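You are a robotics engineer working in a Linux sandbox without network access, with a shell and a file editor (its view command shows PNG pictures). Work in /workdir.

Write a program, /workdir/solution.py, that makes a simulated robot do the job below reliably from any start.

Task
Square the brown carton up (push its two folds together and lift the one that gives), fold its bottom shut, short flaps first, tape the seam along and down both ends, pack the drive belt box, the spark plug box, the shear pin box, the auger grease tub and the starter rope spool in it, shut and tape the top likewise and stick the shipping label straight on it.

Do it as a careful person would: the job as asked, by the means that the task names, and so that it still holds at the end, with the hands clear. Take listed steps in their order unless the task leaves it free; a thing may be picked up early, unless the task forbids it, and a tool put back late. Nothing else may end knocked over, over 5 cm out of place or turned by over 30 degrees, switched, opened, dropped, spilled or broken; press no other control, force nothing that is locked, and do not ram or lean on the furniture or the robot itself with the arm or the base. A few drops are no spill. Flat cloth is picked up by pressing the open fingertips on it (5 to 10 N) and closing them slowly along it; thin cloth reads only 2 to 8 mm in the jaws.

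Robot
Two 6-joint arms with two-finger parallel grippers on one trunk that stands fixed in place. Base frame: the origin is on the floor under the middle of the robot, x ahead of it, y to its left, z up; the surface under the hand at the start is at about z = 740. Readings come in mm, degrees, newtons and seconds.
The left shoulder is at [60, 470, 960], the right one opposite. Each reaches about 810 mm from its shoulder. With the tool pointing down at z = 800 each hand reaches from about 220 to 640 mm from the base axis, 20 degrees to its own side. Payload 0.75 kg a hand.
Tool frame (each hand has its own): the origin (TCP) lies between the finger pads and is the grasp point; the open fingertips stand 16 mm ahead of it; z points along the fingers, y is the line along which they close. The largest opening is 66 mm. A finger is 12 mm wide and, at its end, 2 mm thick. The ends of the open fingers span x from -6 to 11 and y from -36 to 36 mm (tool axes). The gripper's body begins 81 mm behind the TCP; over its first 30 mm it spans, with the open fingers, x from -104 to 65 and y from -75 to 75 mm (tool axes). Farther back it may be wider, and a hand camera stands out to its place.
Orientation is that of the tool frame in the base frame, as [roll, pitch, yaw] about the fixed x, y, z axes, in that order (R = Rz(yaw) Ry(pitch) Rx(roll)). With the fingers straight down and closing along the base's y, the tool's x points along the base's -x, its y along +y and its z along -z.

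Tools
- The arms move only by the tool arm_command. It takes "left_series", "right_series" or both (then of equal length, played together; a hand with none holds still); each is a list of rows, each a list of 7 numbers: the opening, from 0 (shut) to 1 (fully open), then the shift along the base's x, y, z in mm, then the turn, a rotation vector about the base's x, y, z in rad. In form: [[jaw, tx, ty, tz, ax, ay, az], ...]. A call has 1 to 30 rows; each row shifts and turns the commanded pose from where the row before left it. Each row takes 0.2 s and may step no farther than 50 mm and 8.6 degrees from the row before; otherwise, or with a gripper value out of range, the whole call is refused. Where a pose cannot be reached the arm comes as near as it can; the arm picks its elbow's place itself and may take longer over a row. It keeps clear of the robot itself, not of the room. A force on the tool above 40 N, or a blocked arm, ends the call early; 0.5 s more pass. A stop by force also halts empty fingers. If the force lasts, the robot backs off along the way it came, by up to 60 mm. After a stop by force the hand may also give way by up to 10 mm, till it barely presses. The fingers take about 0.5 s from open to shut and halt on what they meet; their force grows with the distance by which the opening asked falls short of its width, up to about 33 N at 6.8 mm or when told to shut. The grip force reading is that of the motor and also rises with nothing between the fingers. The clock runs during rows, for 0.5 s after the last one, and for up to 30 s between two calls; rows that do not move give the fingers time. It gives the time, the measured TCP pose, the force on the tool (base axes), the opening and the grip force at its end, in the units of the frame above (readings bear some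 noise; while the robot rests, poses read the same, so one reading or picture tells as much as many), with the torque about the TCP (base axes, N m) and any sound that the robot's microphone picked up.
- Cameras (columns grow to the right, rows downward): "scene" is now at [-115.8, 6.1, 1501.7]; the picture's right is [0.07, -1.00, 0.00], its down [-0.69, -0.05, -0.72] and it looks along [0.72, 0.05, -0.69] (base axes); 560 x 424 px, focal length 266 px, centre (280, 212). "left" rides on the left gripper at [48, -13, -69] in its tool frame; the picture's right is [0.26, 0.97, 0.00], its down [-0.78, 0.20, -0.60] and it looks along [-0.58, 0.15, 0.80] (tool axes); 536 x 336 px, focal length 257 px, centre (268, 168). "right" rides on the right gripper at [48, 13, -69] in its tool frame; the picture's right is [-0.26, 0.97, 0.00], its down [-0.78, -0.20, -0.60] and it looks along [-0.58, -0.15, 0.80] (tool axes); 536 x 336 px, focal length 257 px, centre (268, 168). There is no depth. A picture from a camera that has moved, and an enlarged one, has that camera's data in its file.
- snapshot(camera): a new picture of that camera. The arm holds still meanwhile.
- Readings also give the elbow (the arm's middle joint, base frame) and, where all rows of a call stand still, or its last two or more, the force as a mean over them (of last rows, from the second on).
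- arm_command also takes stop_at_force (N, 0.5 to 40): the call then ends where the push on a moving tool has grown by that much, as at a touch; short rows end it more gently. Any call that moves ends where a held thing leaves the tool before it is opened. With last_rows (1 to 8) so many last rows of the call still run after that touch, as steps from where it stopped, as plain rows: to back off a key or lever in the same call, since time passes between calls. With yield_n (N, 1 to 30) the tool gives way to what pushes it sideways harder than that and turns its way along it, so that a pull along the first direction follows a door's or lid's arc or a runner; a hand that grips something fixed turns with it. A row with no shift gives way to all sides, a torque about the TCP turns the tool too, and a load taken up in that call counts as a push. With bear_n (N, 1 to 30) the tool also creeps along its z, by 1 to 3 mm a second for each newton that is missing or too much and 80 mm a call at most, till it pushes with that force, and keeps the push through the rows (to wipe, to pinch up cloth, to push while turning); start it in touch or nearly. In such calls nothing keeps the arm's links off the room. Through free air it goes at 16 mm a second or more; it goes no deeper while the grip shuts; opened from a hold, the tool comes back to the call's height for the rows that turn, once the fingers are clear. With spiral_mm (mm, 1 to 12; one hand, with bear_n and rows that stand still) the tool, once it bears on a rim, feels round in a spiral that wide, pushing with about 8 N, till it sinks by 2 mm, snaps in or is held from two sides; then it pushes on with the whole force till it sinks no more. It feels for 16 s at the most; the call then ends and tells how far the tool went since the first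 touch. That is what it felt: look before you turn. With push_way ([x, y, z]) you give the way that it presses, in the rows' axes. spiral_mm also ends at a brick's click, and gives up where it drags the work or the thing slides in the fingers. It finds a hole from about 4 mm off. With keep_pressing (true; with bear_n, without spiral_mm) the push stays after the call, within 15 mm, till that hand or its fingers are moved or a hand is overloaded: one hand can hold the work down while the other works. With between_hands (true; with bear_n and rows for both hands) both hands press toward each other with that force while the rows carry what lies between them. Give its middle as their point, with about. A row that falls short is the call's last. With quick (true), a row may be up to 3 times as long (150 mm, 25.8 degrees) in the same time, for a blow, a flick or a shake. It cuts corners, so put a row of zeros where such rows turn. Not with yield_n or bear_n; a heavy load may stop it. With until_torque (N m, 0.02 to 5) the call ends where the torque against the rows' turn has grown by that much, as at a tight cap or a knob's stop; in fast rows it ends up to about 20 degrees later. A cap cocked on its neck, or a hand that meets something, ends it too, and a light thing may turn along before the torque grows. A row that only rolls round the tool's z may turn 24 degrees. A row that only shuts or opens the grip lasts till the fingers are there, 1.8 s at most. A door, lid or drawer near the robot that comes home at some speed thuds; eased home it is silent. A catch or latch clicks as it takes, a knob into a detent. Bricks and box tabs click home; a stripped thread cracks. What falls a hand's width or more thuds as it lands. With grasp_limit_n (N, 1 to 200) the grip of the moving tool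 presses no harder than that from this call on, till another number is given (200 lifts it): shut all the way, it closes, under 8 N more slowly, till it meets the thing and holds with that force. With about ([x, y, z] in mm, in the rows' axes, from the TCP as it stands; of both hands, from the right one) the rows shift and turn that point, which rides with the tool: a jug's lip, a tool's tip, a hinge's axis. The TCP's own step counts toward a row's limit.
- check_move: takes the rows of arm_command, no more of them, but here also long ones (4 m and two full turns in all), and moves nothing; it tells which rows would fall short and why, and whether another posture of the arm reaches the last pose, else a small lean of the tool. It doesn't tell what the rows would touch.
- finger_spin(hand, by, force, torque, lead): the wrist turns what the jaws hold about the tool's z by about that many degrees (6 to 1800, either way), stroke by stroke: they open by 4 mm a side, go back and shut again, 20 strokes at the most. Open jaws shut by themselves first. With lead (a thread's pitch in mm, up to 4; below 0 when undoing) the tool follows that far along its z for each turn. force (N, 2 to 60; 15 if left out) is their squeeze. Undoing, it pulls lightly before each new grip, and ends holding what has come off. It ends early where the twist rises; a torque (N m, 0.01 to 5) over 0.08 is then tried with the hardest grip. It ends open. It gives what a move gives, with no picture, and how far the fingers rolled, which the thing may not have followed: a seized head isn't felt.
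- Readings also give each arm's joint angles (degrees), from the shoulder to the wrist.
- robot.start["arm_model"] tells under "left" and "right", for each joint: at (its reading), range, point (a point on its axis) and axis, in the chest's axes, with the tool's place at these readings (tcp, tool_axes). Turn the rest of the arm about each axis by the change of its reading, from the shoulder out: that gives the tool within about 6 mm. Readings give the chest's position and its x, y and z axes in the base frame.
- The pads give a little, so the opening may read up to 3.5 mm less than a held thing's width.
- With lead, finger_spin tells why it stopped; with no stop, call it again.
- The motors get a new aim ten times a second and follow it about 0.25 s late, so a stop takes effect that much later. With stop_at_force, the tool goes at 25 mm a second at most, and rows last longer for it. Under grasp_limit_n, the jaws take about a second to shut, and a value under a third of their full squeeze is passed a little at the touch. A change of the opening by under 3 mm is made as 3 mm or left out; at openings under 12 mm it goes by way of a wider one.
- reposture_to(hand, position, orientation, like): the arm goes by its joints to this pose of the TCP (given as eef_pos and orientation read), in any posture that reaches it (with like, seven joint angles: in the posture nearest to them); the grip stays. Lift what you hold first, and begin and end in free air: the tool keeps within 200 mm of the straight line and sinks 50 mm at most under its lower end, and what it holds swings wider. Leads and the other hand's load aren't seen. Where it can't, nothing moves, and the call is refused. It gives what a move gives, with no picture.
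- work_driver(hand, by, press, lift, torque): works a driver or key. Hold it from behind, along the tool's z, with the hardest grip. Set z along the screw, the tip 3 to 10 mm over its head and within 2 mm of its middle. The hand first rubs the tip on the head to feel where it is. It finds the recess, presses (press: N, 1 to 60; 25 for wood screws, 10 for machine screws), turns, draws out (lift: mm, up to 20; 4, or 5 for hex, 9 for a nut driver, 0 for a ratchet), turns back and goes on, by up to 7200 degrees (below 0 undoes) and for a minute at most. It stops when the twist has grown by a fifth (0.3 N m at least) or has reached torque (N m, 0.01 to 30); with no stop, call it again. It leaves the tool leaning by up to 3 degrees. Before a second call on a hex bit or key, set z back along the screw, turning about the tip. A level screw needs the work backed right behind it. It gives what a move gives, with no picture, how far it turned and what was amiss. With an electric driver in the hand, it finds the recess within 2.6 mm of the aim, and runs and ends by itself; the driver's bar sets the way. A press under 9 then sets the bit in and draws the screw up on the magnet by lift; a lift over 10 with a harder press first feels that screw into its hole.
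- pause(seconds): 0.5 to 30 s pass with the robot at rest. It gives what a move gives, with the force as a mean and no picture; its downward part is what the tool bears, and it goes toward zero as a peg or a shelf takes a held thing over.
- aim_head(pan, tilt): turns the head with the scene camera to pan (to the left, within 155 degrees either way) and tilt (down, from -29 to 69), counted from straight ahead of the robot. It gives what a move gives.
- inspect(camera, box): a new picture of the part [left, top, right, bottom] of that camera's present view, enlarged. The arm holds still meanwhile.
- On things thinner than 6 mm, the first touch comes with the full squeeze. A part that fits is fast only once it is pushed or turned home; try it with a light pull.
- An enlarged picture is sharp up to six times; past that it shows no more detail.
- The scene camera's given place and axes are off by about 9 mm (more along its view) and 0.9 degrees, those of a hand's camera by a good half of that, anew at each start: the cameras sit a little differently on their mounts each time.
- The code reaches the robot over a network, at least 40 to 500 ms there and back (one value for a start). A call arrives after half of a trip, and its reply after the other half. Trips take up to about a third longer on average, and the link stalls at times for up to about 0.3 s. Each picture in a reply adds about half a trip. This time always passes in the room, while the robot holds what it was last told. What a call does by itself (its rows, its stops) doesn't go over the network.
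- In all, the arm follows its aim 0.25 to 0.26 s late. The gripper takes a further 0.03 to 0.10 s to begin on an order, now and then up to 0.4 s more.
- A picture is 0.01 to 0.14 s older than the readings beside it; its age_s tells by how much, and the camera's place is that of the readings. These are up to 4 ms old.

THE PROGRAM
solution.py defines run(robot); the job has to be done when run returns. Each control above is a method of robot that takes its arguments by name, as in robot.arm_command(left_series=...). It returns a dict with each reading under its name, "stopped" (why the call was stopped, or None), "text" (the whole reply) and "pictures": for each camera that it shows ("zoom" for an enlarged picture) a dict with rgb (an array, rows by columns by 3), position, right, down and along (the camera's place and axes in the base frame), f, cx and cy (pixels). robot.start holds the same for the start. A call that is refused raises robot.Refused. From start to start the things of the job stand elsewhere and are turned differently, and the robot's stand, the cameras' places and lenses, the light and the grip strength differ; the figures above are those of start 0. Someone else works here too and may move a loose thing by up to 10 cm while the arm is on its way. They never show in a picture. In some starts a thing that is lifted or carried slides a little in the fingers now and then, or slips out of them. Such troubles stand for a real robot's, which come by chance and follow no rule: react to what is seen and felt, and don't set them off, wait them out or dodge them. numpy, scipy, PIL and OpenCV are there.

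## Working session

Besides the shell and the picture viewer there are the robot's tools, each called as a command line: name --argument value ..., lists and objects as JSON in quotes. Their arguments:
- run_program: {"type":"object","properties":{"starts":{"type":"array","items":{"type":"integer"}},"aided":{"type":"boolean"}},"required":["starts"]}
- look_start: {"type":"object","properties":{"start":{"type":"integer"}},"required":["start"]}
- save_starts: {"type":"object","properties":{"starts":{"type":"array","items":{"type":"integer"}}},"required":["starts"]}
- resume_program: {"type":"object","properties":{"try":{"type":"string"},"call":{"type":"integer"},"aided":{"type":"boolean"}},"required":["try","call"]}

Start 0 reads:
clock: 0.0
left_eef_pos: [373.5, 309.9, 1007.3]
left_orientation: [179.8, -0.4, -180.0]
left_contact_force: [-0.3, -0.1, -0.9]
left_moment: [0.0, 0.02, -0.02]
left_width: 65.9
left_finger_force: 0.1
left_joint angles: [27.0, -0.3, 0.0, 100.5, 0.0, 80.3, 27.0]
left_elbow: [112.0, 444.1, 1260.0]
right_eef_pos: [352.0, -32.0, 990.3]
right_orientation: [-179.4, -0.6, -179.9]
right_contact_force: [0.2, 0.0, 0.4]
right_moment: [-0.02, -0.01, 0.02]
right_width: 65.9
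right_finger_force: 0.0
right_joint angles: [56.3, 37.9, 0.0, 46.4, 0.2, 96.6, 56.1]
right_elbow: [187.7, -278.1, 1160.1]
chest position: [-0.2, 0.0, 960.1]
chest axes: [[1.0, -0.0004, 0.0], [0.0004, 1.0, 0.0], [0.0, 0.0, 1.0]]
head pan, tilt: [3.8, 43.9]
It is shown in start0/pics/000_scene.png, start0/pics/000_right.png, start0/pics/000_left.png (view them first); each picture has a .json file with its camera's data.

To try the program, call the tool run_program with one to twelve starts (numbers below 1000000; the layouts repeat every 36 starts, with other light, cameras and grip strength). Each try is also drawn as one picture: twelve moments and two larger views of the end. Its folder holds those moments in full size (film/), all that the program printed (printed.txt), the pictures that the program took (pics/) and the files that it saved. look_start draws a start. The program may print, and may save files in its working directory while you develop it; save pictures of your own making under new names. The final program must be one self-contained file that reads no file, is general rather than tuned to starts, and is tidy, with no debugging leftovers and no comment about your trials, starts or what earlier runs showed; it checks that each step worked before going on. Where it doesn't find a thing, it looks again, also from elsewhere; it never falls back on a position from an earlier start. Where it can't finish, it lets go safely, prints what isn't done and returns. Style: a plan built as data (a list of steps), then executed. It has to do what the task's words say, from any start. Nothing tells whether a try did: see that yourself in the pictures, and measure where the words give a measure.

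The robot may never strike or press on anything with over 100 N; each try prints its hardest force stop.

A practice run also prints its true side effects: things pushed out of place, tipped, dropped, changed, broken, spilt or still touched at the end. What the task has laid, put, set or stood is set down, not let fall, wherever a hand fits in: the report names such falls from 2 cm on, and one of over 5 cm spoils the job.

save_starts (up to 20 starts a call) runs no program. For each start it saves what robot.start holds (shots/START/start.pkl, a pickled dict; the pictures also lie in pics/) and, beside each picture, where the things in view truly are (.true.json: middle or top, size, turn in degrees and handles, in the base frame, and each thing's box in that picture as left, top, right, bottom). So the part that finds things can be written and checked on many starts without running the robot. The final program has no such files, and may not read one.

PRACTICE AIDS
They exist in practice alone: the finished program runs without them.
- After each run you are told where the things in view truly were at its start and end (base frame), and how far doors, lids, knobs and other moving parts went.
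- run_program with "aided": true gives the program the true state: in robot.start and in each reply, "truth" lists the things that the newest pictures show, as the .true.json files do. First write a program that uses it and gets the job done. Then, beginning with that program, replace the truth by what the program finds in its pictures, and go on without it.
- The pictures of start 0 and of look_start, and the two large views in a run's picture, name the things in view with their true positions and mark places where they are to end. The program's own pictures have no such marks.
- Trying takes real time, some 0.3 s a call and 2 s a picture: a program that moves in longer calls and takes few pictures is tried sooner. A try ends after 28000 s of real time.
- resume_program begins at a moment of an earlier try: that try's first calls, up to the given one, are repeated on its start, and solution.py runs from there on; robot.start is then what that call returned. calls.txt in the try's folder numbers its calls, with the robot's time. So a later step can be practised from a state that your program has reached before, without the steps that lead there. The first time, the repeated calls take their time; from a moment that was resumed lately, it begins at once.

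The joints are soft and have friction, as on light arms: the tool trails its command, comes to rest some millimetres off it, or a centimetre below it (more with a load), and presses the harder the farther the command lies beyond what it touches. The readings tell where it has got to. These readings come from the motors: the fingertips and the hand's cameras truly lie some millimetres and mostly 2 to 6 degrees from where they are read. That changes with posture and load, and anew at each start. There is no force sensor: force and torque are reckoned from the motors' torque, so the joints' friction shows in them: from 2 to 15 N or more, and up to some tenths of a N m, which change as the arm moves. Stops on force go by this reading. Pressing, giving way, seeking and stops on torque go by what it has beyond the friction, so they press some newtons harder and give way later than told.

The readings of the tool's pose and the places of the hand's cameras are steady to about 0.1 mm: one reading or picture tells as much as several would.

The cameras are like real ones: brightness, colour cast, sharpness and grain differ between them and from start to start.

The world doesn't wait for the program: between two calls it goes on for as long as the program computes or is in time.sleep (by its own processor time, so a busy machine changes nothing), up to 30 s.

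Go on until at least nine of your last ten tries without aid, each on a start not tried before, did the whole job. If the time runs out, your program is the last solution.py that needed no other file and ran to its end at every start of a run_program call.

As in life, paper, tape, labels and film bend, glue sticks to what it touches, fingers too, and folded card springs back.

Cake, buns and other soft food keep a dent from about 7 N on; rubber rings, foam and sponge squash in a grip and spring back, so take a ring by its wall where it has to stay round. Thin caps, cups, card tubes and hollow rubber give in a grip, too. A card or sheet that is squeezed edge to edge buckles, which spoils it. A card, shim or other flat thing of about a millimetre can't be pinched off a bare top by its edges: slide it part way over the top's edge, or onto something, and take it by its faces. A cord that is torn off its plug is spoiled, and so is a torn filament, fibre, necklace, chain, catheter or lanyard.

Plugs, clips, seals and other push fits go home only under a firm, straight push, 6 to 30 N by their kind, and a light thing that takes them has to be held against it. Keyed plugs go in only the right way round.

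```bash
cd /workdir; ls -laR . | head -50; nproc; free -g; python3 -c "import sys, numpy, scipy, cv2; print(sys.version, numpy.__version__, scipy.__version__, cv2.__version__)"
```

```text
.:
total 16
drwxr-xr-x  4 agent agent 4096 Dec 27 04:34 .
drwxr-xr-x 22 root  root  4096 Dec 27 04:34 ..
drwxr-xr-x  2 agent agent 4096 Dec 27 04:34 pics
drwxr-xr-x  3 agent agent 4096 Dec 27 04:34 start0

./pics:
total 8
drwxr-xr-x 2 agent agent 4096 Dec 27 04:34 .
drwxr-xr-x 4 agent agent 4096 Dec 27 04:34 ..

./start0:
total 12
drwxr-xr-x 3 agent agent 4096 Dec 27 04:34 .
drwxr-xr-x 4 agent agent 4096 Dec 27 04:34 ..
drwxr-xr-x 2 agent agent 4096 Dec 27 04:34 pics

./start0/pics:
total 904
drwxr-xr-x 2 agent agent   4096 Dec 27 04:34 .
drwxr-xr-x 3 agent agent   4096 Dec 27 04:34 ..
-rw-r--r-- 1 agent agent    195 Jan  1  1970 000_left.json
-rw-r--r-- 1 agent agent 283270 Jan  1  1970 000_left.png
-rw-r--r-- 1 agent agent    198 Jan  1  1970 000_right.json
-rw-r--r-- 1 agent agent 254871 Jan  1  1970 000_right.png
-rw-r--r-- 1 agent agent    195 Jan  1  1970 000_scene.json
-rw-r--r-- 1 agent agent 357358 Jan  1  1970 000_scene.png
2
               total        used        free      shared  buff/cache   available
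Mem:               3           0           3           0           0           3
Swap:              0           0           0
3.13.15 (main, Aug  5 2026, 12:25:43) [GCC 15.3.0] 2.3.5 1.16.1 4.12.0
```

View /workdir/start0/pics/000_scene.png

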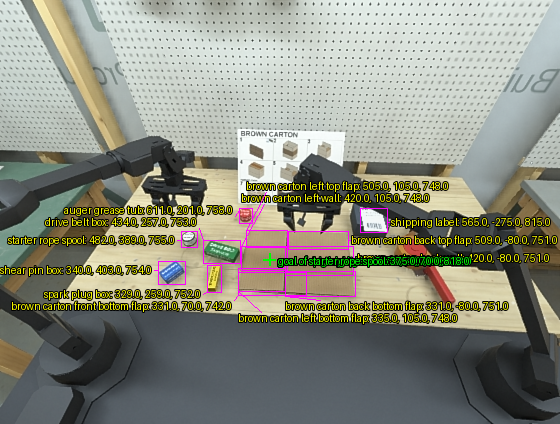

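View /workdir/start0/pics/000_right.png

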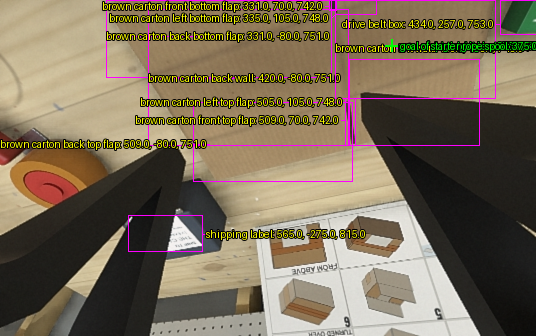

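View /workdir/start0/pics/000_left.png

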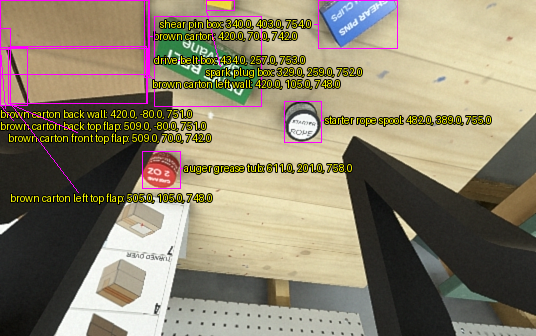

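save_starts --starts '[0,1,2,3,4,5,6,7,8,9,10,11,12,13,14,15,16,17,18,19]'

```text
shots/0: start.pkl, pics/000_scene.true.json, pics/000_right.true.json, pics/000_left.true.json
shots/1: start.pkl, pics/000_scene.true.json, pics/000_right.true.json, pics/000_left.true.json
shots/2: start.pkl, pics/000_scene.true.json, pics/000_right.true.json, pics/000_left.true.json
shots/3: start.pkl, pics/000_scene.true.json, pics/000_right.true.json, pics/000_left.true.json
shots/4: start.pkl, pics/000_scene.true.json, pics/000_right.true.json, pics/000_left.true.json
shots/5: start.pkl, pics/000_scene.true.json, pics/000_right.true.json, pics/000_left.true.json
shots/6: start.pkl, pics/000_scene.true.json, pics/000_right.true.json, pics/000_left.true.json
shots/7: start.pkl, pics/000_scene.true.json, pics/000_right.true.json, pics/000_left.true.json
shots/8: start.pkl, pics/000_scene.true.json, pics/000_right.true.json, pics/000_left.true.json
shots/9: start.pkl, pics/000_scene.true.json, pics/000_right.true.json, pics/000_left.true.json
shots/10: start.pkl, pics/000_scene.true.json, pics/000_right.true.json, pics/000_left.true.json
shots/11: start.pkl, pics/000_scene.true.json, pics/000_right.true.json, pics/000_left.true.json
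shots/12: start.pkl, pics/000_scene.true.json, pics/000_right.true.json, pics/000_left.true.json
shots/13: start.pkl, pics/000_scene.true.json, pics/000_right.true.json, pics/000_left.true.json
shots/14: start.pkl, pics/000_scene.true.json, pics/000_right.true.json, pics/000_left.true.json
shots/15: start.pkl, pics/000_scene.true.json, pics/000_right.true.json, pics/000_left.true.json
shots/16: start.pkl, pics/000_scene.true.json, pics/000_right.true.json, pics/000_left.true.json
shots/17: start.pkl, pics/000_scene.true.json, pics/000_right.true.json, pics/000_left.true.json
shots/18: start.pkl, pics/000_scene.true.json, pics/000_right.true.json, pics/000_left.true.json
shots/19: start.pkl, pics/000_scene.true.json, pics/000_right.true.json, pics/000_left.true.json
```

```bash
cd /workdir; cat start0/pics/*.json; ls -R shots | head -30
```

```text
{"position": [326.8, 296.9, 1077.3], "right": [-0.2541, 0.9671, 0.0055], "down": [0.7794, 0.2014, 0.5933], "along": [0.5727, 0.1551, -0.805], "f": 257.0, "cx": 268.0, "cy": 168.0, "age_s": 0.015}{"position": [305.1, -18.8, 1060.0], "right": [0.2542, 0.9671, -0.0129], "down": [0.7817, -0.1976, 0.5915], "along": [0.5694, -0.1606, -0.8062], "f": 257.0, "cx": 268.0, "cy": 168.0, "age_s": 0.017}{"position": [-115.8, 6.1, 1501.7], "right": [0.0651, -0.9979, 0.0], "down": [-0.6924, -0.0452, -0.7201], "along": [0.7186, 0.0469, -0.6938], "f": 266.2, "cx": 280.0, "cy": 212.0, "age_s": 0.026}shots:
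0
1
10
11
12
13
14
15
16
17
18
19
2
3
4
5
6
7
8
9

shots/0:
pics
start.pkl

shots/0/pics:
000_left.json
000_left.png
000_left.true.json
```

```bash
cd /workdir; cat shots/0/pics/000_scene.true.json; echo; python3 -c "
import pickle
d=pickle.load(open('shots/0/start.pkl','rb'))
for k,v in d.items():
    if k=='pictures':
        for c,p in v.items(): print(c,{kk:(vv if kk!='rgb' else vv.shape) for kk,vv in p.items()})
    else: print(k,repr(v))
"
```

```text
{"time_s": 0.0, "things": [{"name": "brown carton", "centre": [420.0, 70.0, 742.0], "size": [220.0, 101.0, 4.0], "yaw": -90.0, "tilt": 0, "foot_top_z": [740.0, 743.0]}, {"name": "drive belt box", "centre": [434.0, 257.0, 753.0], "size": [115.0, 48.0, 26.0], "yaw": -105.0, "tilt": 0, "foot_top_z": [740.0, 766.0], "box": [203, 240, 240, 263]}, {"name": "brown carton inside", "top": [375.0, 70.0, 818.0], "size": [208.0, 138.0], "yaw": -90.0}, {"name": "spark plug box", "centre": [329.0, 259.0, 752.0], "size": [86.0, 26.0, 24.0], "yaw": 2.0, "tilt": 0, "foot_top_z": [740.0, 764.0], "box": [207, 265, 221, 292]}, {"name": "shear pin box", "centre": [340.0, 403.0, 754.0], "size": [64.0, 42.0, 28.0], "yaw": -39.0, "tilt": 0, "foot_top_z": [740.0, 768.0], "box": [158, 261, 185, 284]}, {"name": "auger grease tub", "centre": [611.0, 201.0, 758.0], "size": [49.0, 49.0, 36.0], "yaw": -91.0, "tilt": 0, "foot_top_z": [740.0, 776.0], "box": [239, 208, 252, 223]}, {"name": "starter rope spool", "centre": [482.0, 389.0, 755.0], "size": [48.0, 48.0, 30.0], "yaw": 95.0, "tilt": 0, "foot_top_z": [740.0, 770.0], "box": [181, 231, 197, 247]}, {"name": "shipping label", "centre": [565.0, -275.0, 815.0], "size": [76.0, 114.0, 0.0], "yaw": -90.0, "tilt": 0, "foot_top_z": [814.0, 816.0], "box": [360, 208, 387, 232]}, {"name": "brown carton back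 bottom flap", "centre": [331.0, -80.0, 751.0], "handles": [[301.0, -116.0, 751.0]], "moves": "turns", "axis": [0.0, -1.0, 0.0], "pivot": [369.0, -80.0, 751.0], "now": 0.0, "shut_open": [90.0, 0.0], "box": [285, 271, 355, 296]}, {"name": "brown carton back wall", "centre": [420.0, -80.0, 751.0], "moves": "turns", "axis": [-1.0, 0.0, 0.0], "pivot": [420.0, -190.0, 749.0], "now": 178.0, "shut_open": [90.0, 0.0], "box": [285, 246, 353, 275]}, {"name": "brown carton front bottom flap", "centre": [331.0, 70.0, 742.0], "handles": [[301.0, 106.0, 742.0]], "moves": "turns", "axis": [0.0, 1.0, 0.0], "pivot": [369.0, 70.0, 742.0], "now": 0.0, "shut_open": [90.0, 0.0], "box": [238, 272, 306, 295]}, {"name": "brown carton left bottom flap", "centre": [335.0, 105.0, 748.0], "handles": [[305.0, 81.0, 749.0]], "moves": "turns", "axis": [0.0, -1.0, 0.03], "pivot": [373.0, 105.0, 748.0], "now": 0.0, "shut_open": [90.0, 0.0], "box": [238, 268, 285, 291]}, {"name": "brown carton left wall", "centre": [420.0, 105.0, 748.0], "moves": "turns", "axis": [-1.0, 0.0, 0.0], "pivot": [420.0, 30.0, 749.0], "now": 2.0, "shut_open": [90.0, 0.0], "box": [241, 246, 287, 270]}, {"name": "brown carton back top flap", "centre": [509.0, -80.0, 751.0], "handles": [[539.0, -80.0, 751.0]], "moves": "turns", "axis": [0.0, 1.0, 0.0], "pivot": [471.0, -80.0, 751.0], "now": 0.0, "shut_open": [90.0, 0.0], "box": [288, 231, 348, 249]}, {"name": "brown carton front top flap", "centre": [509.0, 70.0, 742.0], "handles": [[539.0, 70.0, 742.0]], "moves": "turns", "axis": [0.0, -1.0, 0.0], "pivot": [471.0, 70.0, 742.0], "now": 0.0, "shut_open": [90.0, 0.0]}, {"name": "brown carton left top flap", "centre": [505.0, 105.0, 748.0], "handles": [[535.0, 105.0, 748.0]], "moves": "turns", "axis": [0.0, 1.0, -0.03], "pivot": [467.0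, 105.0, 748.0], "now": 0.0, "shut_open": [90.0, 0.0], "box": [246, 230, 287, 247]}]}
stopped None
text 'clock: 0.0\nleft_eef_pos: [373.5, 309.9, 1007.3]\nleft_orientation: [179.8, -0.4, -180.0]\nleft_contact_force: [-0.3, -0.1, -0.9]\nleft_moment: [0.0, 0.02, -0.02]\nleft_width: 65.9\nleft_finger_force: 0.1\nleft_joint angles: [27.0, -0.3, 0.0, 100.5, 0.0, 80.3, 27.0]\nleft_elbow: [112.0, 444.1, 1260.0]\nright_eef_pos: [352.0, -32.0, 990.3]\nright_orientation: [-179.4, -0.6, -179.9]\nright_contact_force: [0.2, 0.0, 0.4]\nright_moment: [-0.02, -0.01, 0.02]\nright_width: 65.9\nright_finger_force: 0.0\nright_joint angles: [56.3, 37.9, 0.0, 46.4, 0.2, 96.6, 56.1]\nright_elbow: [187.7, -278.1, 1160.1]\nchest position: [-0.2, 0.0, 960.1]\nchest axes: [[1.0, -0.0004, 0.0], [0.0004, 1.0, 0.0], [0.0, 0.0, 1.0]]\nhead pan, tilt: [3.8, 43.9]'
clock 0.0
left_eef_pos [373.5, 309.9, 1007.3]
left_orientation [179.8, -0.4, -180.0]
left_contact_force [-0.3, -0.1, -0.9]
left_moment [0.0, 0.02, -0.02]
left_width 65.9
left_finger_force 0.1
left_joint angles [27.0, -0.3, 0.0, 100.5, 0.0, 80.3, 27.0]
left_elbow [112.0, 444.1, 1260.0]
right_eef_pos [352.0, -32.0, 990.3]
right_orientation [-179.4, -0.6, -179.9]
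right_contact_force [0.2, 0.0, 0.4]
right_moment [-0.02, -0.01, 0.02]
right_width 65.9
right_finger_force 0.0
right_joint angles [56.3, 37.9, 0.0, 46.4, 0.2, 96.6, 56.1]
right_elbow [187.7, -278.1, 1160.1]
chest position [-0.2, 0.0, 960.1]
chest axes [[1.0, -0.0004, 0.0], [0.0004, 1.0, 0.0], [0.0, 0.0, 1.0]]
head pan, tilt [3.8, 43.9]
scene {'position': array([-115.8,    6.1, 1501.7]), 'right': array([ 0.0651, -0.9979,  0.    ]), 'down': array([-0.6924, -0.0452, -0.7201]), 'along': array([ 0.7186,  0.0469, -0.6938]), 'f': 266.2, 'cx': 280.0, 'cy': 212.0, 'age_s': 0.026, 'rgb': (424, 560, 3)}
right {'position': array([ 305.1,  -18.8, 1060. ]), 'right': array([ 0.2542,  0.9671, -0.0129]), 'down': array([ 0.7817, -0.1976,  0.5915]), 'along': array([ 0.5694, -0.1606, -0.8062]), 'f': 257.0, 'cx': 268.0, 'cy': 168.0, 'age_s': 0.017, 'rgb': (336, 536, 3)}
left {'position': array([ 326.8,  296.9, 1077.3]), 'right': array([-0.2541,  0.9671,  0.0055]), 'down': array([0.7794, 0.2014, 0.5933]), 'along': array([ 0.5727,  0.1551, -0.805 ]), 'f': 257.0, 'cx': 268.0, 'cy': 168.0, 'age_s': 0.015, 'rgb': (336, 536, 3)}
arm_model {'left': {'at': [27.03, -0.29, 0.0, 100.5, -0.03, 80.26, 26.97], 'range': [[-175.0, 175.0], [-104.0, 70.0], [0.0, 0.0], [2.0, 178.0], [-175.0, 175.0], [-105.0, 126.0], [-175.0, 175.0]], 'point': [[60.0, 470.0, -48.0], [60.0, 470.0, 0.0], [60.0, 470.0, 0.0], [111.7, 443.6, 300.3], [287.0, 354.2, 264.8], [374.7, 309.4, 247.1], [373.9, 309.9, 142.4]], 'axis': [[0.0, 0.0, -1.0], [0.4545, 0.8907, 0.0], [0.0, 0.0, 0.0], [0.4545, 0.8907, 0.0], [-0.8766, 0.4473, 0.1773], [0.4546, 0.8907, 0.0004], [0.0071, -0.0041, 1.0]], 'slides': [False, False, False, False, False, False, False], 'tcp': [373.3, 310.3, 47.4], 'tool_axes': [[-1.0, 0.0003, 0.0063], [0.0003, 1.0, 0.0041], [-0.0063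, 0.0041, -1.0]]}, 'right': {'at': [56.27, 37.9, 0.0, 46.37, 0.19, 96.6, 56.06], 'range': [[-175.0, 175.0], [-104.0, 70.0], [0.0, 0.0], [2.0, 178.0], [-175.0, 175.0], [-105.0, 126.0], [-175.0, 175.0]], 'point': [[60.0, -470.0, -48.1], [60.0, -470.0, 0.0], [60.0, -470.0, 0.0], [188.4, -277.7, 200.1], [298.9, -112.2, 220.1], [354.2, -29.4, 230.1], [353.0, -30.6, 125.4]], 'axis': [[0.0, 0.0, 1.0], [-0.8316, 0.5553, 0.0], [0.0, 0.0, 0.0], [-0.8316, 0.5553, 0.0], [0.5526, 0.8275, 0.0998], [-0.8318, 0.5551, 0.0033], [-0.0112, -0.0109, -0.9999]], 'slides': [False, False, False, False, False, False, False], 'tcp': [352.0, -31.6, 30.4], 'tool_axes': [[-0.9999, -0.003, 0.0104], [-0.0031, 0.9999, -0.0108], [-0.0104, -0.0109, -0.9999]]}}
```

save_starts --starts '[20,21,22,23,24,25,26,27,28,29,30,31,32,33,34,35]'

```text
shots/20: start.pkl, pics/000_scene.true.json, pics/000_right.true.json, pics/000_left.true.json
shots/21: start.pkl, pics/000_scene.true.json, pics/000_right.true.json, pics/000_left.true.json
shots/22: start.pkl, pics/000_scene.true.json, pics/000_right.true.json, pics/000_left.true.json
shots/23: start.pkl, pics/000_scene.true.json, pics/000_right.true.json, pics/000_left.true.json
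shots/24: start.pkl, pics/000_scene.true.json, pics/000_right.true.json, pics/000_left.true.json
shots/25: start.pkl, pics/000_scene.true.json, pics/000_right.true.json, pics/000_left.true.json
shots/26: start.pkl, pics/000_scene.true.json, pics/000_right.true.json, pics/000_left.true.json
shots/27: start.pkl, pics/000_scene.true.json, pics/000_right.true.json, pics/000_left.true.json
shots/28: start.pkl, pics/000_scene.true.json, pics/000_right.true.json, pics/000_left.true.json
shots/29: start.pkl, pics/000_scene.true.json, pics/000_right.true.json, pics/000_left.true.json
shots/30: start.pkl, pics/000_scene.true.json, pics/000_right.true.json, pics/000_left.true.json
shots/31: start.pkl, pics/000_scene.true.json, pics/000_right.true.json, pics/000_left.true.json
shots/32: start.pkl, pics/000_scene.true.json, pics/000_right.true.json, pics/000_left.true.json
shots/33: start.pkl, pics/000_scene.true.json, pics/000_right.true.json, pics/000_left.true.json
shots/34: start.pkl, pics/000_scene.true.json, pics/000_right.true.json, pics/000_left.true.json
shots/35: start.pkl, pics/000_scene.true.json, pics/000_right.true.json, pics/000_left.true.json
```

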